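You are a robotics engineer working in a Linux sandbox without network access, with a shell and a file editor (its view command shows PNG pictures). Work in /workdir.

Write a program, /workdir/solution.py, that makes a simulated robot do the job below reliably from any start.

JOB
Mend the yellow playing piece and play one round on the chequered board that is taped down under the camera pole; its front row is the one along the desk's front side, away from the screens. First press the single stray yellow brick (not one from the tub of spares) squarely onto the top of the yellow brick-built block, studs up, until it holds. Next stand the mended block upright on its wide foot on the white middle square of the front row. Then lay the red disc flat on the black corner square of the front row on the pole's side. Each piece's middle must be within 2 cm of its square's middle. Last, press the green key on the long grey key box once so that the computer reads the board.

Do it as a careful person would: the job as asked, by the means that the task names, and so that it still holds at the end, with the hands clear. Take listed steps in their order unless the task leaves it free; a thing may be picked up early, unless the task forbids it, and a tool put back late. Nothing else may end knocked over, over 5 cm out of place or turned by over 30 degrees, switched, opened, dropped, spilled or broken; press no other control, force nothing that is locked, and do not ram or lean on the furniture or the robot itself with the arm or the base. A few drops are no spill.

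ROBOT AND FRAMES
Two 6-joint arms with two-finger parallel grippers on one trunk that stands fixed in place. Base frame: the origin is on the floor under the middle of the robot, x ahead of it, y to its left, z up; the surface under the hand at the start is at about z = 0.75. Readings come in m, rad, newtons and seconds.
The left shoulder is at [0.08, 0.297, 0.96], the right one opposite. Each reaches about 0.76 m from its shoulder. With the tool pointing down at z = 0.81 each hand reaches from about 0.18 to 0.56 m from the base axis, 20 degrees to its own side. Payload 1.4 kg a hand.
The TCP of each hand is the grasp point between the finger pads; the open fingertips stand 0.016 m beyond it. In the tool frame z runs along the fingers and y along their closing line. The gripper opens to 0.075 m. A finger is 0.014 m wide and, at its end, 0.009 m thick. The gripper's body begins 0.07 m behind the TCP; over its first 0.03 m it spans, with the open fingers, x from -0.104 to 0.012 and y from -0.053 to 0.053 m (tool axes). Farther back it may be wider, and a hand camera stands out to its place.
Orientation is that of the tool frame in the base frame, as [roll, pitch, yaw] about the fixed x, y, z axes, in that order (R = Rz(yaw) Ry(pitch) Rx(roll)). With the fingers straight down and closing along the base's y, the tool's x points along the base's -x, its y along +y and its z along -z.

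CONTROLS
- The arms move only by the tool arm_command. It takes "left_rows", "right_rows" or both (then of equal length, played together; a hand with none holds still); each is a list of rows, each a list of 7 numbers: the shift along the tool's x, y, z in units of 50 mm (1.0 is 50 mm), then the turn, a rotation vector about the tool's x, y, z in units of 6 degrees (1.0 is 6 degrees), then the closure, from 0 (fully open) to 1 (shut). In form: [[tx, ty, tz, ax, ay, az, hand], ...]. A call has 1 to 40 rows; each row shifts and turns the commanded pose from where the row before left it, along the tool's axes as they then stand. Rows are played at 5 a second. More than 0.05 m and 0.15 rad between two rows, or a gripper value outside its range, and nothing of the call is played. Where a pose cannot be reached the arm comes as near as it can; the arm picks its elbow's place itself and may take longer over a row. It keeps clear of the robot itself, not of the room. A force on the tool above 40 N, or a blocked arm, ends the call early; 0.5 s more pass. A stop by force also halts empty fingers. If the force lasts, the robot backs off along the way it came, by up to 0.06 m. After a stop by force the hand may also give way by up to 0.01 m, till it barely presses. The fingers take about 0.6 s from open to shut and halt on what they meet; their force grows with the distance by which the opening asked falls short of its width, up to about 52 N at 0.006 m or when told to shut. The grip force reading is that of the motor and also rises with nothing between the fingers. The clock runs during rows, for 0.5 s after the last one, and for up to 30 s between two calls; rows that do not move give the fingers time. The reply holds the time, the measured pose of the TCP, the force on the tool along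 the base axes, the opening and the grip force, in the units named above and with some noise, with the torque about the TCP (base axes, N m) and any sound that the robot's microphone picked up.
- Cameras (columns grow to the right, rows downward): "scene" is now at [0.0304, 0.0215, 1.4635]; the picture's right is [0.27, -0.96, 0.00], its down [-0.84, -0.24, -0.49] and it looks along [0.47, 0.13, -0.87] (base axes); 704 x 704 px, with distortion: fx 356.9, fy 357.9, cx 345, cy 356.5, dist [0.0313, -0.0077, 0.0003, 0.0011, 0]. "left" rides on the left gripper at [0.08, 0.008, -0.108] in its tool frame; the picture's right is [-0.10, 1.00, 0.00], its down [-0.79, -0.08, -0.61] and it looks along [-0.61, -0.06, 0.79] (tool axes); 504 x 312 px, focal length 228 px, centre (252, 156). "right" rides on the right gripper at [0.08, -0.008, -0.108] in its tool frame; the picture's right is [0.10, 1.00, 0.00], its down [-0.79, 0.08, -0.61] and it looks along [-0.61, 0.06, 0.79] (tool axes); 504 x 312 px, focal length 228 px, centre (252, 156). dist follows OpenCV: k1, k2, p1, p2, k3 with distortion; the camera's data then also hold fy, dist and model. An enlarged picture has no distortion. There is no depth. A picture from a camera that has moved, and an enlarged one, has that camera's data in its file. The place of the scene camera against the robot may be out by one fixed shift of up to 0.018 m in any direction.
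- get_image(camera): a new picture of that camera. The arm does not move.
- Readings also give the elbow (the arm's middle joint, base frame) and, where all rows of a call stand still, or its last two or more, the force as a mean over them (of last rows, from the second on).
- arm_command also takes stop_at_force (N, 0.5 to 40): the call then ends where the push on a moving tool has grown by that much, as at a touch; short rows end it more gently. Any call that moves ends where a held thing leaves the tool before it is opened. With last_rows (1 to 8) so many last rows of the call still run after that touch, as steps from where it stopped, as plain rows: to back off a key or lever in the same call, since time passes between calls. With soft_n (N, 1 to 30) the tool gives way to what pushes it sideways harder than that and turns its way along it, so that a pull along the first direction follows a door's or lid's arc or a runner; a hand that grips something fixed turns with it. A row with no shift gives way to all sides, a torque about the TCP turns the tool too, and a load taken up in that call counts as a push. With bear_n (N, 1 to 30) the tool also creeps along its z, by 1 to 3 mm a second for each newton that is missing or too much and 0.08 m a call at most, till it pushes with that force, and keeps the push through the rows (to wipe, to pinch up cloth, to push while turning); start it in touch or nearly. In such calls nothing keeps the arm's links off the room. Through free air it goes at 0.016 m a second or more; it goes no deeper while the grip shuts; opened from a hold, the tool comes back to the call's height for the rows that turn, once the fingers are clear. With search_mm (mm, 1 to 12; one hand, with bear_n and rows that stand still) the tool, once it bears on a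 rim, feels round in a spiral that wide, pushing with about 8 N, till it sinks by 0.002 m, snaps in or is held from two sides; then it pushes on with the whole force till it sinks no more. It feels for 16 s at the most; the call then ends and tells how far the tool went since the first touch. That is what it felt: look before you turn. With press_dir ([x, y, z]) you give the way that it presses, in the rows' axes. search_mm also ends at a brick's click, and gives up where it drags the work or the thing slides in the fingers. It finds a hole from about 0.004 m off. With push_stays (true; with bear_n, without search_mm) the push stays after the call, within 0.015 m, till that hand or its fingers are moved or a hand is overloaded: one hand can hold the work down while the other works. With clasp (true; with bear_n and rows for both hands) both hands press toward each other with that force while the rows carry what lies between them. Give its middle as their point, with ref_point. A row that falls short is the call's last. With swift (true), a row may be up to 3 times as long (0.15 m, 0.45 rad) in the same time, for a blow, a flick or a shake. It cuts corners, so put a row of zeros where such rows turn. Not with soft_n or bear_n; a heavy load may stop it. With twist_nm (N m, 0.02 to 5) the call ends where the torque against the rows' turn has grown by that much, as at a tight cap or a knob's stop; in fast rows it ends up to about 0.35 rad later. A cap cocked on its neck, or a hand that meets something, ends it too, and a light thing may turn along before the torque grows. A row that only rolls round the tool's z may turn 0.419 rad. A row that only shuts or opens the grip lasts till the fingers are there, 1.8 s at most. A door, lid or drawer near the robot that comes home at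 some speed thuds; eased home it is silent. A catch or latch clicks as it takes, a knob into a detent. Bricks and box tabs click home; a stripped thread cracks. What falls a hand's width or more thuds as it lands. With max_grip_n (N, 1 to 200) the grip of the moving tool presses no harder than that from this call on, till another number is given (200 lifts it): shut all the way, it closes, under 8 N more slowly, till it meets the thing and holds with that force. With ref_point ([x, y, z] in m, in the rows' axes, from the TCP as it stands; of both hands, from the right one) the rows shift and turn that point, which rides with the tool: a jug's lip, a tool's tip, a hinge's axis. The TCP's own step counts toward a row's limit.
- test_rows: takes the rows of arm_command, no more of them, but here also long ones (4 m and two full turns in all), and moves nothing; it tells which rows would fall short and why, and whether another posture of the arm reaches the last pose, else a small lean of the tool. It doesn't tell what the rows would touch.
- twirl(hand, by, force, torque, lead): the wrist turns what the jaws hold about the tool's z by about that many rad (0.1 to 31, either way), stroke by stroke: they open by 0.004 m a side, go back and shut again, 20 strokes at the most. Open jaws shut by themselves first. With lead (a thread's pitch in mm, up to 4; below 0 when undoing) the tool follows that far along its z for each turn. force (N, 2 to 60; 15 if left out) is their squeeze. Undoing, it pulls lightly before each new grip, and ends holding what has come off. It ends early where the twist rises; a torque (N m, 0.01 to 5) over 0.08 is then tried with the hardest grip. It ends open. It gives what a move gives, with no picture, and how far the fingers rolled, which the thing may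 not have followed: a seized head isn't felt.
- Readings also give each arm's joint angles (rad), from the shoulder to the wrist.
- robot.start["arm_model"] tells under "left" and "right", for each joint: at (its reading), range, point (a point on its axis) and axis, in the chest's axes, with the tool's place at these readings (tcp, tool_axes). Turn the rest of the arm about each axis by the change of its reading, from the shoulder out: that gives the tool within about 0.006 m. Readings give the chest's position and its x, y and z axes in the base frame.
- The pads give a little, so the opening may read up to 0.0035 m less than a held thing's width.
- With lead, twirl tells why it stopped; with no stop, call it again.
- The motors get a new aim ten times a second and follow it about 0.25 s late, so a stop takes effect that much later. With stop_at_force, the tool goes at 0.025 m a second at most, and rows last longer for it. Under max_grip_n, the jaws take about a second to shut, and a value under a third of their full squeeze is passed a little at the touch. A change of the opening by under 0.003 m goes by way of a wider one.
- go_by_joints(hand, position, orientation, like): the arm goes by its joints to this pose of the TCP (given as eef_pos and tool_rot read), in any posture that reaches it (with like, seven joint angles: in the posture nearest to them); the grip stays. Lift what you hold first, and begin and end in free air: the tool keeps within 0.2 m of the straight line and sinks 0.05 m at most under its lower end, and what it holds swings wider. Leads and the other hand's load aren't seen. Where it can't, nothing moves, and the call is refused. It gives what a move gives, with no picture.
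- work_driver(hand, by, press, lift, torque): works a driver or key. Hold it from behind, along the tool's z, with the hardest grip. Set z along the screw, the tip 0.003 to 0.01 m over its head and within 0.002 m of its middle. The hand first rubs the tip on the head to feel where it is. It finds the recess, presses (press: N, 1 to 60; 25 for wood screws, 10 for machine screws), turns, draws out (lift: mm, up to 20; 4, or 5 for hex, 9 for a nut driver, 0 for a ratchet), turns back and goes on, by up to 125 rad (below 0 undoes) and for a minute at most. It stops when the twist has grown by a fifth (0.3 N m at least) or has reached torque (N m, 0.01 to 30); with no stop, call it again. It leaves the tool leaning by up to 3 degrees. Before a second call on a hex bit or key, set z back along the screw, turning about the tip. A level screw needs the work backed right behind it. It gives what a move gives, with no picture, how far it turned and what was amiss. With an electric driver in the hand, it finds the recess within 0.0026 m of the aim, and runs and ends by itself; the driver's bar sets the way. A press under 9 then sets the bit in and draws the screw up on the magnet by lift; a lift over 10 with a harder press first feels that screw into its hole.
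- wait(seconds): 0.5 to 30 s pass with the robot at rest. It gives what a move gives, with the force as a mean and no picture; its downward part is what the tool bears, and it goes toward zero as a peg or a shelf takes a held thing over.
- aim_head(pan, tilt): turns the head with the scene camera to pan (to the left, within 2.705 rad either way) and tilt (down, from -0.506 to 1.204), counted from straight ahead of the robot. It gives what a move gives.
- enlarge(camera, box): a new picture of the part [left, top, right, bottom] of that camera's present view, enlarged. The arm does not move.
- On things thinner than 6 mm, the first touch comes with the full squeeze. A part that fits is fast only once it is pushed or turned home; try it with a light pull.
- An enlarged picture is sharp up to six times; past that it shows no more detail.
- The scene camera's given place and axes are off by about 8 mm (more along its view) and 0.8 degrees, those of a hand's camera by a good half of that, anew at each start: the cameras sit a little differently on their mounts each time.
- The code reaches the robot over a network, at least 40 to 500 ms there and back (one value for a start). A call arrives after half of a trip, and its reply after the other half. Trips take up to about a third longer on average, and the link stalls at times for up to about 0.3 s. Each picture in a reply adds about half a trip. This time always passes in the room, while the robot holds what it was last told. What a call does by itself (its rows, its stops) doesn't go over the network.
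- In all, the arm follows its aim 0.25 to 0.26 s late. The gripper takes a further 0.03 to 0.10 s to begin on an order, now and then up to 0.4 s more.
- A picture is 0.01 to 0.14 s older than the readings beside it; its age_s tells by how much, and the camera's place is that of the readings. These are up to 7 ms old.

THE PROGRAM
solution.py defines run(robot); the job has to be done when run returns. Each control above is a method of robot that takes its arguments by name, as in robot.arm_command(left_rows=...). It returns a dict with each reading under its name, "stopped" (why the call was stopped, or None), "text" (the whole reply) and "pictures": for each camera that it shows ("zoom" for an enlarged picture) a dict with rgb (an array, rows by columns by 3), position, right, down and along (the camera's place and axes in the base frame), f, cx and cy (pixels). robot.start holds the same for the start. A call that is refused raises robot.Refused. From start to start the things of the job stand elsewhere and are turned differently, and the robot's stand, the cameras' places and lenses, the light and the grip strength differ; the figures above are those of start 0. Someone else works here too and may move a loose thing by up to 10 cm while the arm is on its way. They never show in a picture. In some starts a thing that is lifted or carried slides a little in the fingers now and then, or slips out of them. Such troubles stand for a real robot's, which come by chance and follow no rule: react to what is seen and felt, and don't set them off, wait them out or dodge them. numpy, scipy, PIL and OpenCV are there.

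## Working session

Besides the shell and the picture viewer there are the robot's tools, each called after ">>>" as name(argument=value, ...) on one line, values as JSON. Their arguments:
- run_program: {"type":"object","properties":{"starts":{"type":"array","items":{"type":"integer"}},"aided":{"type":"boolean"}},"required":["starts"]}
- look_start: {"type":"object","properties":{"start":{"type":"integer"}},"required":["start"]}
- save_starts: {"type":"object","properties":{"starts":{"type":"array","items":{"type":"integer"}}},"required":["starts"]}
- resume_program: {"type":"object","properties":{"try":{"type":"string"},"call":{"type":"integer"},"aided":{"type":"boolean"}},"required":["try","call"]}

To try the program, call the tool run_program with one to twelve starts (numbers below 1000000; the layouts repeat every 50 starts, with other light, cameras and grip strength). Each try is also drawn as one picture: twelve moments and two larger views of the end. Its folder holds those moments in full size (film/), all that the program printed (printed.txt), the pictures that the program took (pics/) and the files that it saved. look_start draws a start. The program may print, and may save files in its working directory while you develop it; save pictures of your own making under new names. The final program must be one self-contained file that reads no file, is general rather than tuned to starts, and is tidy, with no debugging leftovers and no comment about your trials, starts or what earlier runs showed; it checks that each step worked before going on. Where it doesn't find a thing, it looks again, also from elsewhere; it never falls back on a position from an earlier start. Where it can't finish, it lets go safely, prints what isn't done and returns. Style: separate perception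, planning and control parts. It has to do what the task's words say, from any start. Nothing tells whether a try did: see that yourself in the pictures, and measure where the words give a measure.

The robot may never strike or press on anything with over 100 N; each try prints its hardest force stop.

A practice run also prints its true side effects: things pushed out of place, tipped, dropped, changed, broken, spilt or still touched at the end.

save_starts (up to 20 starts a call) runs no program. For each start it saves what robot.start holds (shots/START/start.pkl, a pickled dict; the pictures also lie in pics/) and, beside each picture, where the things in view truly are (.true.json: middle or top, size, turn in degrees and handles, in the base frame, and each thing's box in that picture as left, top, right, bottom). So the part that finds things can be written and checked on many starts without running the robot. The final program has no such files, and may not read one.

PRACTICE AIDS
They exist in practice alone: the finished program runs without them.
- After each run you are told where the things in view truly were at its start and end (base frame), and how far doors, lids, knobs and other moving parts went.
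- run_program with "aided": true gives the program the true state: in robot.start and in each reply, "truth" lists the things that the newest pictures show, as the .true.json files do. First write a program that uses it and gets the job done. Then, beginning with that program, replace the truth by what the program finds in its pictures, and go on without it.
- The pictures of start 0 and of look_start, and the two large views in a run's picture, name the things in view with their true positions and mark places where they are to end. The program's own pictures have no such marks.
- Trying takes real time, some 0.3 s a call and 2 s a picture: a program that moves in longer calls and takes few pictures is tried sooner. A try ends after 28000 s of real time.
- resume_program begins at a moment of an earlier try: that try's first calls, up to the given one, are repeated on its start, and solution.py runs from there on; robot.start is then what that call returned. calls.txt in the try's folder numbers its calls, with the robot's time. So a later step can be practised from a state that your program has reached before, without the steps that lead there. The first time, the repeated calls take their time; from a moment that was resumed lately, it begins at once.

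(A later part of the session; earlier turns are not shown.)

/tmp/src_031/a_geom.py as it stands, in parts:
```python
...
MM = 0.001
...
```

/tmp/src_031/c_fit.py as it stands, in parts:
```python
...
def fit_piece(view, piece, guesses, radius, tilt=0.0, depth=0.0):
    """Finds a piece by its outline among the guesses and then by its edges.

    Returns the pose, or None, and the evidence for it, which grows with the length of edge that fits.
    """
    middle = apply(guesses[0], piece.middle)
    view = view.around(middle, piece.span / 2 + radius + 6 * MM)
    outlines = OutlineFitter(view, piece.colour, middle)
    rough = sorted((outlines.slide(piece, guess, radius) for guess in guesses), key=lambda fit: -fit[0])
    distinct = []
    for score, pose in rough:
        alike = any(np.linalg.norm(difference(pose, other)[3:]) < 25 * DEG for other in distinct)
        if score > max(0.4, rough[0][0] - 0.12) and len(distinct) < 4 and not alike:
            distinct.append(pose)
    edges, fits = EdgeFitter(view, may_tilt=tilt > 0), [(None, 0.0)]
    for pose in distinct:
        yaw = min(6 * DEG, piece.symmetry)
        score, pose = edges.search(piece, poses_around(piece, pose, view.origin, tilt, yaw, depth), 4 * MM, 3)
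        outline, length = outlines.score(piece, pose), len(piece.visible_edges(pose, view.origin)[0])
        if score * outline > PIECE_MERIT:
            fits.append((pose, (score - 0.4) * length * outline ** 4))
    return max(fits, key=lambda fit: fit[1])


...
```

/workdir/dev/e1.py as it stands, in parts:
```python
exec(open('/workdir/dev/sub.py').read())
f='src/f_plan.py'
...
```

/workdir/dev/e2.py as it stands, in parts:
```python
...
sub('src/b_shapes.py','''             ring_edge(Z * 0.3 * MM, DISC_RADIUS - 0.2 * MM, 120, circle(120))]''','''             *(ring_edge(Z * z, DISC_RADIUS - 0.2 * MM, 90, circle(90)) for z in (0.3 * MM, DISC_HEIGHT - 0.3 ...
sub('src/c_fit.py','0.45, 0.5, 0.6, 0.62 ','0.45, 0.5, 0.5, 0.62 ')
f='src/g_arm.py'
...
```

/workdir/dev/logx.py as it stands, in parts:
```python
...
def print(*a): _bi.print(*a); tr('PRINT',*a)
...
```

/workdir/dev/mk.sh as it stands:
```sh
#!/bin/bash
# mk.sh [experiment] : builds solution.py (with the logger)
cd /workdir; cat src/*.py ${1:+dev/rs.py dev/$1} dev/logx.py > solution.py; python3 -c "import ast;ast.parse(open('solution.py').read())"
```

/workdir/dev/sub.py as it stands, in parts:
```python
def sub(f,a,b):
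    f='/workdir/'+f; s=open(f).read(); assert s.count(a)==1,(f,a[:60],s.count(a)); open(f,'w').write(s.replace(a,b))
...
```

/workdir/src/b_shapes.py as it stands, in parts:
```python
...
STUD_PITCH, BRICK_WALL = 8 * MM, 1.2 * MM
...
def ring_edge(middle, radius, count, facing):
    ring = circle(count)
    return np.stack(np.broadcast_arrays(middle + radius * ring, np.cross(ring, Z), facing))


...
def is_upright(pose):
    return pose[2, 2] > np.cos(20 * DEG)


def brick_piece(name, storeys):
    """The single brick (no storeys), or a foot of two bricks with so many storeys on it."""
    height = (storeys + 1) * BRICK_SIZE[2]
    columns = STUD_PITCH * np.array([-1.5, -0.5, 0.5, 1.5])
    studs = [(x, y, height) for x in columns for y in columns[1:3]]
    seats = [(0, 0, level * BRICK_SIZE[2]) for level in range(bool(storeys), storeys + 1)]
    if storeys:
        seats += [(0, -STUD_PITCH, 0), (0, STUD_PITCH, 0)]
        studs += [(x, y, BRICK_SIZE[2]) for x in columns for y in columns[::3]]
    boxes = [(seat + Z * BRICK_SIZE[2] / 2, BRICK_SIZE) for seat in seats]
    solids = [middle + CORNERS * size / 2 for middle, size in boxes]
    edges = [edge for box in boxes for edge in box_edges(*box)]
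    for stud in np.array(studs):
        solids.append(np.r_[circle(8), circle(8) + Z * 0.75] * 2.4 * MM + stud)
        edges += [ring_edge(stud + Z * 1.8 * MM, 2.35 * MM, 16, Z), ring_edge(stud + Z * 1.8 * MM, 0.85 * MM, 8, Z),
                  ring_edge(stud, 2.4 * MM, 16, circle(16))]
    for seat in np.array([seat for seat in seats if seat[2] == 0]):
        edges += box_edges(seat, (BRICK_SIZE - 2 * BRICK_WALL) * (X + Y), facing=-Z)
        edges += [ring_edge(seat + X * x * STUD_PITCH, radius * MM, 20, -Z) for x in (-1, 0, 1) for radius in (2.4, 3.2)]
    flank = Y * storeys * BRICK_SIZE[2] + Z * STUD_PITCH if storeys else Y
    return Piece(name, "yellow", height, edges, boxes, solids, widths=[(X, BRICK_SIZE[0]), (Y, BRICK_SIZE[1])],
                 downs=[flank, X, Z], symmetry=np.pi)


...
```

```bash
cd /workdir; cat > dev/t26.py <<'EOF'
import pickle,numpy as np
R=pickle.load(open('/tmp/t25.pkl','rb'))
def rank(F,base,n):
    best={}
    for name,k,a,s,L,o,T in F:
        if k<n and s*o>0.45:
            e=(s-base[a])*L*o**4
            if e>best.get((name,a),(-1e9,))[0]: best[name,a]=(e,k,s,L,o)
    return sorted(best.items(),key=lambda x:-x[1][0])
for base in (dict(up=.4,down=.4,end=.4,side=.4),dict(up=.4,down=.55,end=.55,side=.55)):
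  print(base)
  for d,i,c,F in R:
    r=rank(F,base,8)
    if not r: continue
    same=[x for x in r if x[0][0]==r[0][0][0]]
    if r[0][0][1]!='up' or len(r)>1 and r[1][1][0]>.7*r[0][1][0] or r[0][1][1]>2:
        print(d,i,c,' | '.join('%s/%s e%.0f k%d s%.2f L%d o%.2f'%(k+v) for k,v in r[:3]))
EOF
python3 dev/t26.py
```

```text
{'up': 0.4, 'down': 0.4, 'end': 0.4, 'side': 0.4}
029_start20 8 s BRICK/up e84 k1 s0.74 L426 o0.87 | BRICK/down e63 k0 s0.67 L398 o0.87
029_start21 7 s BRICK/up e120 k1 s0.74 L434 o0.95 | BRICK/down e100 k0 s0.71 L398 o0.95
029_start25 7 s BRICK/up e96 k1 s0.72 L432 o0.91 | BRICK/down e77 k0 s0.68 L398 o0.91
029_start26 8 s BRICK/up e108 k1 s0.74 L426 o0.93 | BRICK/down e84 k0 s0.68 L398 o0.93
029_start28 8 s BRICK/up e120 k1 s0.78 L426 o0.93 | BRICK/down e90 k0 s0.71 L398 o0.93
029_start28 36 s MENDED/up e270 k0 s0.75 L1023 o0.93 | MENDED/down e249 k1 s0.71 L1032 o0.94 | MENDED/side e133 k3 s0.67 L1110 o0.82
029_start29 7 s BRICK/up e115 k0 s0.77 L431 o0.92 | BRICK/down e89 k1 s0.71 L398 o0.92
029_start31 7 s BRICK/up e103 k0 s0.72 L426 o0.94 | BRICK/down e90 k1 s0.70 L398 o0.93
029_start32 6 s BRICK/up e76 k1 s0.72 L434 o0.86 | BRICK/down e71 k0 s0.69 L398 o0.88
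029_start33 7 s BRICK/up e122 k0 s0.75 L428 o0.95 | BRICK/down e89 k1 s0.67 L398 o0.95
029_start33 8 s BLOCK/up e143 k0 s0.65 L740 o0.93 | MENDED/up e121 k0 s0.63 L1019 o0.85 | BLOCK/down e98 k1 s0.59 L700 o0.92
029_start33 43 s MENDED/up e227 k0 s0.70 L1019 o0.93 | MENDED/down e193 k1 s0.67 L957 o0.93 | BLOCK/side e167 k0 s0.64 L975 o0.92
029_start51 8 s BRICK/up e120 k1 s0.75 L434 o0.95 | BRICK/down e88 k0 s0.68 L398 o0.94
030_start22 7 s BRICK/up e112 k1 s0.74 L426 o0.94 | BRICK/down e91 k0 s0.70 L398 o0.94
030_start26 8 s BRICK/up e93 k0 s0.73 L426 o0.90 | BRICK/down e79 k1 s0.70 L398 o0.90
030_start32 6 s BRICK/up e85 k1 s0.72 L434 o0.88 | BRICK/down e68 k0 s0.69 L398 o0.87
030_start33 7 s BRICK/up e104 k0 s0.75 L427 o0.92 | BRICK/down e81 k1 s0.68 L398 o0.92
030_start33 8 s BLOCK/up e144 k1 s0.66 L734 o0.93 | MENDED/up e124 k0 s0.63 L1019 o0.85 | BLOCK/down e97 k0 s0.59 L700 o0.92
030_start35 7 s BLOCK/up e160 k0 s0.68 L730 o0.94 | BLOCK/down e128 k1 s0.65 L722 o0.91 | MENDED/up e110 k6 s0.62 L1012 o0.84
030_start35 8 s BRICK/up e91 k0 s0.75 L426 o0.88 | BRICK/down e75 k1 s0.71 L398 o0.88
030_start35 37 s MENDED/up e173 k0 s0.68 L819 o0.93 | MENDED/down e130 k1 s0.64 L812 o0.91 | BLOCK/side e111 k0 s0.61 L812 o0.90
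030_start36 8 s BRICK/up e118 k1 s0.75 L434 o0.94 | BRICK/down e91 k0 s0.69 L398 o0.94
030_start37 7 s BRICK/up e114 k1 s0.76 L431 o0.93 | BRICK/down e91 k0 s0.71 L398 o0.93
030_start39 7 s BRICK/up e108 k1 s0.71 L434 o0.95 | BRICK/down e93 k0 s0.69 L398 o0.95
030_start50 8 s BRICK/up e110 k1 s0.75 L434 o0.92 | BRICK/down e80 k0 s0.68 L398 o0.92
030_start51 7 s BLOCK/up e223 k0 s0.69 L1022 o0.93 | MENDED/up e165 k0 s0.64 L1154 o0.88 | MENDED/side e86 k2 s0.61 L882 o0.83
030_start51 8 s BRICK/up e84 k0 s0.74 L434 o0.87 | BRICK/down e61 k1 s0.68 L398 o0.86
030_start61 6 s BRICK/up e110 k0 s0.75 L434 o0.93 | BRICK/down e93 k1 s0.71 L398 o0.93
030_start74 6 s BRICK/up e86 k1 s0.69 L434 o0.91 | BRICK/down e83 k0 s0.70 L398 o0.91
031_start0 8 s BRICK/up e113 k1 s0.73 L434 o0.94 | BRICK/down e86 k0 s0.68 L398 o0.94
031_start12 8 s BRICK/up e100 k0 s0.74 L427 o0.91 | BRICK/down e75 k1 s0.67 L398 o0.91
031_start12 38 s MENDED/side e181 k0 s0.71 L749 o0.94 | BLOCK/side e34 k2 s0.68 L560 o0.68
031_start14 8 s BRICK/up e121 k0 s0.75 L426 o0.95 | BRICK/down e90 k1 s0.68 L398 o0.94
031_start16 7 s BRICK/up e116 k0 s0.76 L430 o0.93 | BRICK/down e86 k1 s0.69 L398 o0.93
031_start20 8 s BRICK/up e116 k0 s0.76 L426 o0.93 | BRICK/down e88 k1 s0.69 L398 o0.93
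031_start20 35 s MENDED/end e274 k0 s0.71 L1157 o0.94
031_start29 7 s BRICK/up e117 k0 s0.77 L431 o0.93 | BRICK/down e89 k1 s0.71 L398 o0.92
031_start29 17 s BRICK/side e54 k0 s0.87 L186 o0.89
031_start29 27 s BRICK/up e99 k1 s0.73 L427 o0.92 | BRICK/down e77 k0 s0.67 L398 o0.92
031_start3 7 s BRICK/up e101 k1 s0.75 L430 o0.91 | BRICK/down e79 k0 s0.69 L398 o0.91
032_start28 8 s BRICK/down e155 k1 s0.93 L398 o0.93 | BRICK/up e97 k0 s0.71 L426 o0.93
{'up': 0.4, 'down': 0.55, 'end': 0.55, 'side': 0.55}
029_start33 8 s BLOCK/up e143 k0 s0.65 L740 o0.93 | MENDED/up e121 k0 s0.63 L1019 o0.85 | BLOCK/down e22 k1 s0.59 L700 o0.92
030_start33 8 s BLOCK/up e144 k1 s0.66 L734 o0.93 | MENDED/up e124 k0 s0.63 L1019 o0.85 | BLOCK/down e21 k0 s0.59 L700 o0.92
030_start51 7 s BLOCK/up e223 k0 s0.69 L1022 o0.93 | MENDED/up e165 k0 s0.64 L1154 o0.88 | MENDED/side e24 k2 s0.61 L882 o0.83
031_start12 38 s MENDED/side e94 k0 s0.71 L749 o0.94 | BLOCK/side e16 k2 s0.68 L560 o0.68
031_start20 35 s MENDED/end e140 k0 s0.71 L1157 o0.94
031_start29 17 s BRICK/side e37 k0 s0.87 L186 o0.89
032_start28 8 s BRICK/down e111 k1 s0.93 L398 o0.93 | BRICK/up e97 k0 s0.71 L426 o0.93
```

```bash
cd /workdir; cat dev/sub.py; cat dev/tr.sh; python3 - <<'EOF'
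exec(open('/workdir/dev/sub.py').read())
sub('src/c_fit.py','''            fits.append((pose, (score - 0.4) * length * outline ** 4))''','''            chance = 0.4 if is_upright(pose) else 0.5          # a fallen piece needs better proof
            fits.append((pose, (score - chance) * length * outline ** 4))''')
EOF
grep -n "chance" src/c_fit.py; dev/tr.sh 031:20 zzz 170 | sed -n '1,400p' | grep -v "run_in\|  m[0-9]* . sink" | tail -n 130 | head -n 100
```

```text
def sub(f,a,b):
    f='/workdir/'+f; s=open(f).read(); assert s.count(a)==1,(f,a[:60],s.count(a)); open(f,'w').write(s.replace(a,b))
def between(f,a,b,new):
    f='/workdir/'+f; s=open(f).read(); assert s.count(a)==1,(f,a,s.count(a)); i=s.index(a); j=s.index(b,i+1) if b else len(s); open(f,'w').write(s[:i]+new+s[j:])
#!/bin/bash
# tr.sh run[:start] [grep -v pattern]
r=${1%%:*}; s=${1#*:}; [ "$s" = "$1" ] && s='*'
for d in /workdir/runs/$(printf %03d $r)_start$s; do echo "== $d"; grep -Ev "${2:-^  m}" $d/trace.txt | sed 's/  */ /g; s/\[ /[/g' | cut -c1-${3:-170}; done
281:            chance = 0.4 if is_upright(pose) else 0.5          # a fallen piece needs better proof
282:            fits.append((pose, (score - chance) * length * outline ** 4))
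== /workdir/runs/025_start20grep: /workdir/runs/025_start20/trace.txt: No such file or directory
```

```bash
cd /workdir; sed -i 's/printf %03d \$r/printf %03d $((10#$r))/' dev/tr.sh; dev/tr.sh 31:20 '^  m' 150 | awk '/MENDED/{f=1} f' | head -n 110
```

```text
 p7 find_pieces MENDED NONE ['0.60', '0.43', '0.58']
 p8 find_pieces e116 o0.92 up1.0 BRICK 0.76 [286.9 136.9 742.7 0. 0. 90. ]
 p8 find_pieces BLOCK NONE ['0.32', '0.39', '0.29', '0.32']
 p8 find_pieces MENDED NONE ['0.40', '0.46', '0.34', '0.31']
 p9 find_pieces e74 o0.94 up1.0 DISC 0.90 [290.1 -207.9 758.3 0. -0. 0. ]
explain_fits block [344. -45.4 750. -0. 0. 124.7]; brick [284.4 135.5 750. -0. 0. 90. ]; disc [293.1 -210.3 750. -0. 0. 0. ]
plan_transfer brick left m1.16 w16 hold [-0. 5. -180.] goal [344. -45.4 778.8 -0. 0. 124.7]
 p11 sight_piece e112 o0.93 up1.0 BRICK 0.76 [267.1 136.9 749.4 0.9 4.2 88.5]
 p12 track_piece e92 o0.90 up1.0 BRICK 0.75 [269.7 136. 748.5 0.6 4.2 88.7]
 p13 track_piece e114 o0.91 up1.0 BRICK 0.77 [269.8 136. 748.8 0.6 3.9 88.8]
 p14 track_piece e104 o0.89 up1.0 BRICK 0.77 [270.5 135.8 748.2 0.3 4. 88.8]
 p15 gauge_hold edges BRICK 0.72 [269.3 136. 784. 0.1 4.6 88.6]
gauge_hold [-0.8 0.2 -20.6 -0. 4.4 180. ]
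 p16 gauge_hold edges BRICK 0.73 [350.1 -53.3 808.5 0.7 -0. 124.6]
gauge_hold [-1.1 0.3 -20.2 0. 5.2 -180. ]
 p18 sight_piece e230 o0.94 up1.0 BLOCK 0.71 [331. -41.4 751.8 0.7 2.9 123.3]
 p19 gauge_hold edges BRICK 0.72 [333.8 -44.5 794.4 0.4 2.2 123.2]
gauge_hold [-0.8 0.2 -20.6 0. 5. 180. ]
 p20 track_piece e186 o0.94 up1.0 BLOCK 0.69 [331.2 -42.5 750.8 0.7 2.9 123.4]
 p21 track_piece e207 o0.94 up1.0 BLOCK 0.74 [329.9 -41. 751.1 1.4 3.6 123.2]
 p22 gauge_seat edges BRICK 0.70 [331.7 -42.1 779.7 1.5 2.6 123. ]
 p22 gauge_seat e190 o0.94 up1.0 BLOCK 0.70 [329.8 -40.9 751.1 1.5 3.6 123.3]
gauge_seat [0.7 0.1 1.2 -0.9 0.6 -0.3]
LOADED w16 F13.8/0.9 corr [-0.3 -0. 0. 0. 0. 0.1] SNAP
 p23 gauge_seat edges BRICK 0.68 [332.7 -42.3 776.6 1.8 2.7 123.4]
 p23 gauge_seat e199 o0.94 up1.0 BLOCK 0.71 [330.7 -40.9 749.3 0.3 2.8 123.4]
gauge_seat [0.7 -0. 1.3 -0.8 -1.2 0.1]
 p24 gauge_hold edges BRICK 0.69 [330.1 -39.8 787.3 2.5 3.2 123.5]
 p24 gauge_hold BRICK NONE ['0.41']
gauge_hold [-0.6 0.2 -20.8 0. 4.9 -180. ]
 p25 track_piece e203 o0.94 up1.0 BLOCK 0.72 [327.7 -37.9 759.8 2.8 4.1 123.2]
 p25 track_piece e218 o0.94 up1.0 BLOCK 0.72 [327.8 -38. 759.8 1.5 3.4 123.3]
 p27 find_pieces BRICK NONE ['0.50', '0.56', '0.61', '0.55']
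 p27 find_pieces BLOCK NONE ['0.59', '0.60', '0.50', '0.43']
 p27 find_pieces e237 o0.95 up1.0 MENDED 0.68 [345.7 -46.1 742. -0. -0. 124.1]
 p28 find_pieces e73 o0.94 up1.0 DISC 0.90 [290.1 -207.9 758.3 -0. -0. 0. ]
explain_fits mended block [342.2 -45.6 750. 0. 0. 124.1]; disc [293.1 -210.3 750. -0. 0. 0. ]
plan_transfer mended block left m1.15 w32 hold [-0. -5. -90.] goal [493.6 71.6 753. 0. 0. -15. ]
 p30 sight_piece e170 o0.94 up1.0 MENDED 0.69 [328.8 -42.2 748.4 1. 3.8 123. ]
 p31 track_piece e199 o0.95 up1.0 MENDED 0.71 [329.5 -42.4 748.3 1.2 3.8 123.2]
 p32 track_piece e220 o0.95 up1.0 MENDED 0.73 [331.6 -42.9 747.8 1.4 3.8 123.2]
 p33 gauge_hold edges MENDED 0.72 [329.7 -38.3 780.2 2.4 4.2 123. ]
gauge_hold [1.6 0.2 -33.7 0. -4.4 -90. ]
PRINT INJECT tipme40
PRINT Setback: injected
 p35 find_pieces BRICK NONE ['0.69', '0.69', '0.51', '0.52']
 p35 find_pieces BLOCK NONE ['0.60', '0.59', '0.45']
 p35 find_pieces e274 o0.93 up-0.0 MENDED 0.71 [357.9 -47.8 757.6 -29.8 -49. -68.2]
 p36 find_pieces e73 o0.94 up1.0 DISC 0.90 [290.1 -207.9 758.3 -0. -0. 0. ]
explain_fits mended block [354.4 -47.3 765.9 -29.8 -49. -121.4]; disc [293.1 -210.3 750. -0. 0. 0. ]
plan_transfer mended block left m0.81 w16 hold [0. -43.9 -180. ] goal [305.2 123. 754.1 12.7 -7.7 -121.3]
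 p38 sight_piece e104 o0.83 up0.1 MENDED 0.63 [344.7 -44.3 756. -31.1 -48. 130.3]
 p39 track_piece e92 o0.72 up0.1 MENDED 0.72 [345.3 -45.7 756.1 -31.1 -48. 132.6]
 p40 track_piece MENDED NONE ['0.67']
 p42 sight_piece MENDED NONE ['0.63']
PRINT Setback: the mended block is not where it was
 p44 find_pieces BRICK NONE ['0.70', '0.70', '0.50', '0.52']
 p44 find_pieces BLOCK NONE ['0.59', '0.60', '0.46']
 p44 find_pieces e279 o0.93 up-0.0 MENDED 0.71 [358. -47.8 757.5 -29.8 -49. -68.1]
 p45 find_pieces e71 o0.95 up1.0 DISC 0.90 [289.9 -207.7 758.7 0. -0. 0. ]
explain_fits mended block [354.4 -47.3 765.9 -29.8 -49. -121.4]; disc [293. -210.3 750. -0. 0. 0. ]
plan_transfer mended block right m0.77 w16 hold [-0. -43.9 -180. ] goal [333.4 71.3 754.1 7.7 12.7 -31.3]
 p47 sight_piece e82 o0.82 up0.0 MENDED 0.59 [341.4 -63.5 762.2 -31.5 -47.8 -157.8]
 p48 track_piece MENDED NONE ['0.61']
 p50 sight_piece MENDED NONE ['0.55']
PRINT Setback: the mended block is not where it was
 p52 find_pieces BRICK NONE ['0.69', '0.68', '0.52', '0.59']
 p52 find_pieces BLOCK NONE ['0.60', '0.58', '0.44']
 p52 find_pieces e245 o0.93 up-0.0 MENDED 0.70 [357.7 -47.8 758.1 -29.9 -48.9 -58. ]
 p53 find_pieces e73 o0.94 up1.0 DISC 0.90 [290.1 -207.9 758.4 -0. -0. 0. ]
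explain_fits mended block [354.4 -47.4 765.9 -29.9 -48.9 -121.5]; disc [293.1 -210.3 750. -0. -0. 0. ]
plan_transfer mended block right m0.76 w16 hold [0. 49.6 0. ] goal [300. 114.5 754.1 -12.7 7.7 58.6]
 p55 sight_piece e122 o0.88 up-0.0 MENDED 0.80 [343.3 -63.2 769.1 -30.6 -48.4 -82.2]
 p56 track_piece e125 o0.85 up-0.1 MENDED 0.84 [344.6 -66.4 766. -29.6 -48.4 -73.4]
 p57 track_piece e161 o0.84 up-0.1 MENDED 0.79 [345.6 -65.8 764.8 -29.6 -48.6 -81.8]
 p58 gauge_hold edges MENDED 0.72 [347.6 -64.1 794. -31.1 -48. -166.3]
gauge_hold [-24.5 -0.2 -28.3 0. 45.8 -0. ]
 p59 gauge_hold edges MENDED 0.75 [299.3 115.2 788. -12.7 7.1 57.7]
gauge_hold [-24.2 -0.2 -28.6 0. 45.4 -0. ]
 p61 find_pieces BRICK NONE ['0.52', '0.59', '0.65', '0.60']
 p61 find_pieces BLOCK NONE ['0.57', '0.54', '0.58', '0.58']
 p61 find_pieces e227 o0.94 up1.0 MENDED 0.67 [317.2 133.9 742.5 -0. -0. 55.1]
 p62 find_pieces e73 o0.94 up1.0 DISC 0.90 [290.1 -207.9 758.2 -0. -0. 0. ]
explain_fits mended block [314.2 132.4 750. 0. 0. 55.1]; disc [293.1 -210.3 750. -0. 0. 0. ]
plan_transfer mended block left m1.16 w32 hold [0. -5. 90.] goal [493.6 71.6 753. 0. 0. 165. ]
 p64 sight_piece e199 o0.95 up1.0 MENDED 0.71 [296.8 133.2 752.4 0.3 3.3 54.2]
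 p65 track_piece e215 o0.95 up1.0 MENDED 0.73 [297.2 133. 752.2 0.3 3.6 54.3]
 p66 track_piece e215 o0.95 up1.0 MENDED 0.71 [299.3 132.6 751.8 0.4 3.6 54.3]
 p67 gauge_hold edges MENDED 0.72 [295.9 133.5 785.8 1.4 4.5 53.7]
gauge_hold [3.7 0.1 -34.2 0. -4.2 90. ]
 p68 gauge_hold edges MENDED 0.66 [491.9 71. 791. 0.5 -0.6 163.6]
 p68 gauge_hold e163 o0.93 up1.0 MENDED 0.66 [491.9 71. 791. 0.5 -0.6 163.6]
gauge_hold [3.9 0.2 -34.4 -0. -4.7 90. ]
 p69 place board BOARD 0.92 [534.7 67.5 748.7 0. 4.9 -0.9]
 p70 place board BOARD 0.91 [535.1 66.6 749.1 -0.2 5. -0.8]
 p71 gauge_hold edges MENDED 0.66 [477. 70.9 781.9 0.2 4.4 163.4]
 p71 gauge_hold e159 o0.94 up1.0 MENDED 0.66 [477. 70.9 781.9 0.2 4.4 163.4]
gauge_hold [4.1 0.3 -34.5 -0. -4.8 90. ]
 p73 find_pieces BRICK NONE ['0.51', '0.61', '0.50', '0.52']
 p73 find_pieces BLOCK NONE ['0.51', '0.49', '0.45', '0.45']
 p73 find_pieces e134 o0.86 up1.0 MENDED 0.63 [496.6 73.9 742.6 -0. -0. 165.1]
 p74 find_pieces e74 o0.94 up1.0 DISC 0.90 [290.1 -207.9 758.3 0. -0. 0. ]
explain_fits mended block [489.9 72.8 753. 0. 0. 165.1]; disc [293.1 -210.3 750. -0. 0. 0. ]
plan_transfer disc right m1.08 w49 hold [-0. 24.2 -90. ] goal [493.6 7.6 753. 0. 0. -30. ]
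 p76 sight_piece e69 o0.94 up1.0 DISC 0.87 [273.3 -218.6 751. 0.7 3.8 -0.1]
 p77 track_piece e69 o0.94 up1.0 DISC 0.83 [275. -219.5 749. 1.1 3.4 -0. ]
 p78 track_piece e64 o0.95 up1.0 DISC 0.82 [275.4 -220. 749.4 1. 3.3 -0. ]
 p79 track_piece e55 o0.92 up1.0 DISC 0.80 [276.2 -219.6 748.7 1.3 3.5 -0. ]
 p80 gauge_hold edges DISC 0.74 [272.8 -219.1 785.4 0.3 3.9 -0. ]
gauge_hold [-3.3 -0.4 -17.3 -0. 24.9 -90. ]
```

```bash
cd /workdir; cat dev/w.py; python3 dev/w.py 31:20 38,39,40,47,48,50 3 1.0
```

```text
# python3 w.py run[:start] sel cols scale [nofits] [fullsize]: montage of logged views with fits
import pickle,sys,glob; sys.path.insert(0,'/workdir/dev'); from mont import *
ims=[]
for spec in sys.argv[1].split('+'):
  for d in sorted(glob.glob("/workdir/runs/%03d_start%s"%(int(spec.split(":")[0]),(spec.split(":")+["*"])[1]))):
    P=[l for l in pickle.load(open(d+'/log.pkl','rb'))['log'] if l['kind']=='pic']
    sel=sys.argv[2].split(',') if len(sys.argv)>2 and sys.argv[2] else None
    if sel: sel=[x for s in sel for x in ([str(i) for i in range(int(s.split('-')[0]),int(s.split('-')[1])+1)] if '-' in s else [s])]
    for k,l in enumerate(P):
      if sel is None or l['tag'] in sel or str(k) in sel:
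        im=cv2.imdecode(l['view']['rgb'],1)
        if (len(sys.argv)<=5 or sys.argv[5]=='f') and l['fits']:
            f=max(l['fits'],key=lambda f:f[0])
            for u in f[3]: cv2.circle(im,tuple(np.round(np.clip(u,-999,999)*16).astype(int)),6 if im.shape[0]<400 else 20,(0,90,255),-1,cv2.LINE_AA,4)
        if im.shape[0]>312: im=cv2.resize(im,(312,312),interpolation=cv2.INTER_AREA) if len(sys.argv)<=6 else im
        cv2.putText(im,'s%s p%d %s %s'%(d.split('start')[1],k,l['tag'][:11],' '.join('%.2f'%f[0] for f in l['fits'])),(4,16),0,0.5,(0,255,255),1); ims.append(im)
mont(ims,int(sys.argv[3]) if len(sys.argv)>3 else 4,'/workdir/dev/m1.png',float(sys.argv[4]) if len(sys.argv)>4 else 0.8)
```

View /workdir/dev/m1.png

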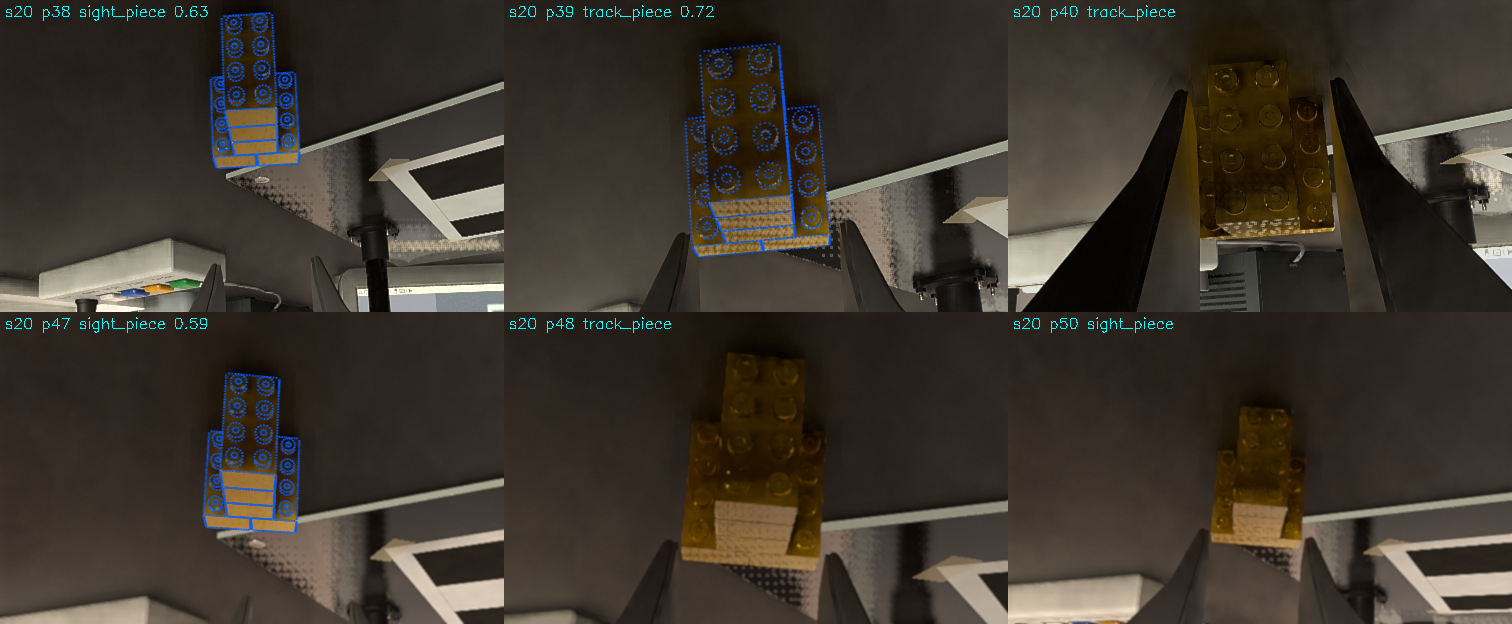

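```bash
cd /workdir; dev/tr.sh 31:36 zzz 150 | grep -E "PRINT|explain|plan_tr|LOADED|snap|pop|thud" | head -40; echo; dev/tr.sh 31:14 zzz 150 | awk '/plan_transfer disc/{f=1} f' | head -n 50
```

```text
PRINT SCENARIO slipme90@36
explain_fits block [375.5 149.7 750. -0. 0. 64.5]; brick [281.4 234.5 750. -0. 0. 91. ]; disc [283.8 -161.3 750. 0. 0. 0. ]
plan_transfer brick left m1.19 w16 hold [-0. -0. 180.] goal [375.5 149.7 778.8 -0. 0. -115.5]
 m56 l press<press t104 [360.9 146.4 795.4] F13.9 op14.3 snap 
LOADED w16 F13.9/1.5 corr [-0.2 0. 0. 0. 0. 0.1] SNAP
explain_fits mended block [370.6 151.3 750. -0. 0. 63.9]; disc [283.9 -161.2 750. -0. 0. -0. ]
plan_transfer mended block left m1.18 w32 hold [-0. 0. 90.] goal [491.8 174.5 753. -0. 0. 166. ]
PRINT INJECT slipme90
PRINT Setback: injected slip
explain_fits mended block [527.2 177.2 768.9 4.5 57.1 85.4]; disc [283.9 -161.2 750. -0. 0. -0. ]
plan_transfer None
plan_transfer mended block left m1.04 w16 hold [0. 53.8 180. ] goal [319.4 110.5 765.9 -24.7 51.7 115.4]
explain_fits mended block [331.9 110.2 765.9 -30.8 48.3 122.4]; disc [283.9 -161.2 750. -0. -0. -0. ]
plan_transfer mended block left m0.66 w16 hold [0. 49.6 0. ] goal [336.5 123.7 754.1 14.8 0.7 -87.5]
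explain_fits mended block [344.9 125.7 750. 0. -0. 95.3]; disc [283.8 -161.3 750. -0. 0. 0. ]
plan_transfer mended block left m1.18 w16 hold [0. 0. -180.] goal [491.8 174.5 753. -0. 0. -104. ]
explain_fits mended block [488.5 174.2 753. 0. 0. 75.9]; disc [283.9 -161.2 750. -0. 0. 0. ]
plan_transfer disc left m1.09 w49 hold [-0. 19.6 61.5] goal [492.9 110.5 753. -0. 0. 1. ]
explain_fits mended block [488.4 174.1 753. 0. 0. 75.9]; disc [490.3 109.8 753. -0. 0. -0. ]
explain_fits mended block [488.4 174.1 753. 0. 0. 75.9]; disc [490.2 109.7 753. -0. 0. -0. ]
PRINT All steps are done.

plan_transfer disc left m1.09 w49 hold [0. 24.2 76.4] goal [531.7 49.2 753. 0. -0. 14.8]
 m109 l travel<sight t183 [270. -94.3 826.9] F0.5 op63.3 
 p42 sight_piece e67 o0.95 up1.0 DISC 0.87 [271.9 -108.7 758. -1.1 -1.8 -0. ]
 m112 l sight<grip t184 [268.8 -100.3 828.7] F-0.7 op63.3 
 m113 l run_in<straddle t186 [272. -108.9 799.6] F1.7 op63.3 
 m114 l run_in<straddle t188 [270.4 -104.6 784.9] F2.2 op63.3 
 p43 track_piece e66 o0.95 up1.0 DISC 0.82 [270.1 -109. 757.1 -1.2 -1.8 -0. ]
 m116 l sink<straddle t190 [270.4 -105. 772.9] F2.1 op63.3 
 p44 track_piece e43 o0.87 up1.0 DISC 0.81 [269.8 -109.4 756.8 -1.4 -1.9 -0. ]
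 m118 l sink<straddle t192 [270.3 -104.9 772.7] F1.3 op63.3 
 m119 l set_opening<grip t194 [269.6 -105. 772.1] F2.2 op48.2 
 m120 l rise<pick_up t196 [267.4 -101.1 802.8] F-2.8 op48.2 
 p45 gauge_hold edges DISC 0.77 [268.9 -104.8 787.2 -0.1 -1.1 0.1]
gauge_hold [-3.2 0.1 -15.8 -0. 24.5 76.4]
PRINT INJECT slipdi70
 m122 l travel<carry_over t199 [378.8 -25.9 806. ] F-1.0 op59.5 injected slip 
PRINT Setback: injected slip
 m123 l rise<give_up t202 [377.1 -25.5 828.6] F-2.0 op32.3 
 m124 l set_opening<let_go t203 [377.1 -25.4 828.6] F-1.8 op41.5 
 m125 l rise<release t205 [375.8 -23.3 888.8] F-2.6 op41.5 
 m126 l travel<park t211 [265.4 379.8 969.6] F0.8 op41.5 
 p47 find_pieces BRICK NONE ['0.61', '0.62', '0.56', '0.53']
 p47 find_pieces BLOCK NONE ['0.40', '0.44', '0.48', '0.46']
 p47 find_pieces e91 o0.82 up1.0 MENDED 0.62 [538.5 117. 744.2 -0. -0. 74.8]
 p48 find_pieces e63 o0.89 up1.0 DISC 0.90 [364.7 -38. 761.1 -0. -0. -0. ]
explain_fits mended block [532.3 115.6 753. 0. 0. 74.8]; disc [369.8 -38.5 750. -0. 0. -0. ]
plan_transfer disc left m1.09 w49 hold [-0. 24.2 32.5] goal [531.7 49.2 753. 0. -0. -30.2]
 m132 l travel<sight t229 [364.3 -36.1 831.9] F0.8 op62.4 
 p50 sight_piece e74 o0.95 up1.0 DISC 0.89 [369.1 -41.5 756.9 -0.1 -2.1 0. ]
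 m135 l sight<grip t231 [365.3 -39.6 833.2] F-1.1 op62.4 
 m136 l run_in<straddle t232 [365. -42.3 796.9] F2.2 op62.4 
 m137 l run_in<straddle t234 [363.8 -40. 784.2] F1.8 op62.4 
 p51 track_piece e72 o0.94 up1.0 DISC 0.87 [367.1 -42.3 756.2 0. -2.2 -0. ]
 m139 l sink<straddle t236 [364.7 -40.4 772.8] F2.4 op62.4 
 p52 track_piece e60 o0.91 up1.0 DISC 0.87 [367.2 -42.2 755.7 0. -2.4 -0. ]
 m141 l sink<straddle t238 [364.7 -40.5 772.3] F2.7 op62.4 
 m142 l set_opening<grip t240 [365.5 -39.5 771.3] F2.3 op48.2 
 m143 l rise<pick_up t242 [363.4 -38.2 807. ] F-3.0 op48.2 
 p53 gauge_hold edges DISC 0.83 [364.6 -38.5 792.6 0.9 -0.7 -0.2]
gauge_hold [-5.4 0.1 -13.4 0. 25.5 32.8]
 m145 l travel<carry_over t246 [437. 25.9 808.8] F-1.4 op36.1 stopped in row 13 (left hand): the held thing left the tool; the commanded pose is now t
PRINT Setback: stopped in row 13 (left hand): the held thing left the tool; the commanded pose is now the measured one
 m146 l rise<give_up t248 [434.6 27.6 829.9] F-2.5 op1.1 
 m147 l rise<release t250 [433.1 28.2 889.4] F-2.7 op1.1 
 m148 l travel<park t255 [262.9 378.9 970.4] F1.1 op1.1 
 p55 find_pieces BRICK NONE ['0.61', '0.61', '0.53', '0.58']
 p55 find_pieces BLOCK NONE ['0.44', '0.40', '0.45', '0.43']
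 p55 find_pieces e95 o0.82 up1.0 MENDED 0.62 [538.9 117.2 743.7 -0. -0. 74.7]
 p56 find_pieces e53 o0.87 up1.0 DISC 0.88 [418.7 19.4 772.5 -0. -0. 0. ]
explain_fits mended block [532.3 115.6 753. 0. 0. 74.7]; disc [431. 20. 750. -0. 0. 0.]
```

```bash
cd /workdir; cat src/*.py > /tmp/all.py; awk 'length>120{print FILENAME": "FNR": "length}' src/*.py; python3 - <<'EOF'
import ast,collections
s=open('/tmp/all.py').read(); t=ast.parse(s)
names=collections.Counter()
for n in ast.walk(t):
    if isinstance(n,ast.Name) and isinstance(n.ctx,ast.Load): names[n.id]+=1
    if isinstance(n,ast.Attribute) and isinstance(n.ctx,ast.Load): names[n.attr]+=1
for n in ast.walk(t):
    if isinstance(n,(ast.FunctionDef,ast.ClassDef)) and not names[n.name] and not n.name.startswith('__'): print('unused def',n.name)
    if isinstance(n,ast.Name) and isinstance(n.ctx,ast.Store) and not names[n.id] and n.id!='_': print('unused',n.id,n.lineno)
    if isinstance(n,ast.Attribute) and isinstance(n.ctx,ast.Store) and not names[n.attr]: print('unused attr',n.attr)
    if isinstance(n,ast.FunctionDef):
        used={x.id for x in ast.walk(n) if isinstance(x,ast.Name)}
        for a in n.args.args:
            if a.arg not in used and a.arg!='self': print('unused arg',n.name,a.arg)
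EOF
python3 -m pyflakes /tmp/all.py 2>&1 | head; wc /tmp/all.py
```

```text
src/b_shapes.py: 116: 121
unused arg in_blind_strip board
unused def run
python3.13: No module named pyflakes
 1795 10580 87567 /tmp/all.py
```

```bash
cd /workdir; python3 - <<'EOF'
exec(open('/workdir/dev/sub.py').read())
sub('src/b_shapes.py','''        edges += [ring_edge(seat + X * x * STUD_PITCH, radius * MM, 20, -Z) for x in (-1, 0, 1) for radius in (2.4, 3.2)]''',
'''        edges += [ring_edge(seat + X * x * STUD_PITCH, r * MM, 20, -Z) for x in (-1, 0, 1) for r in (2.4, 3.2)]''')
EOF
dev/mk.sh
```

```text
(no output)
```

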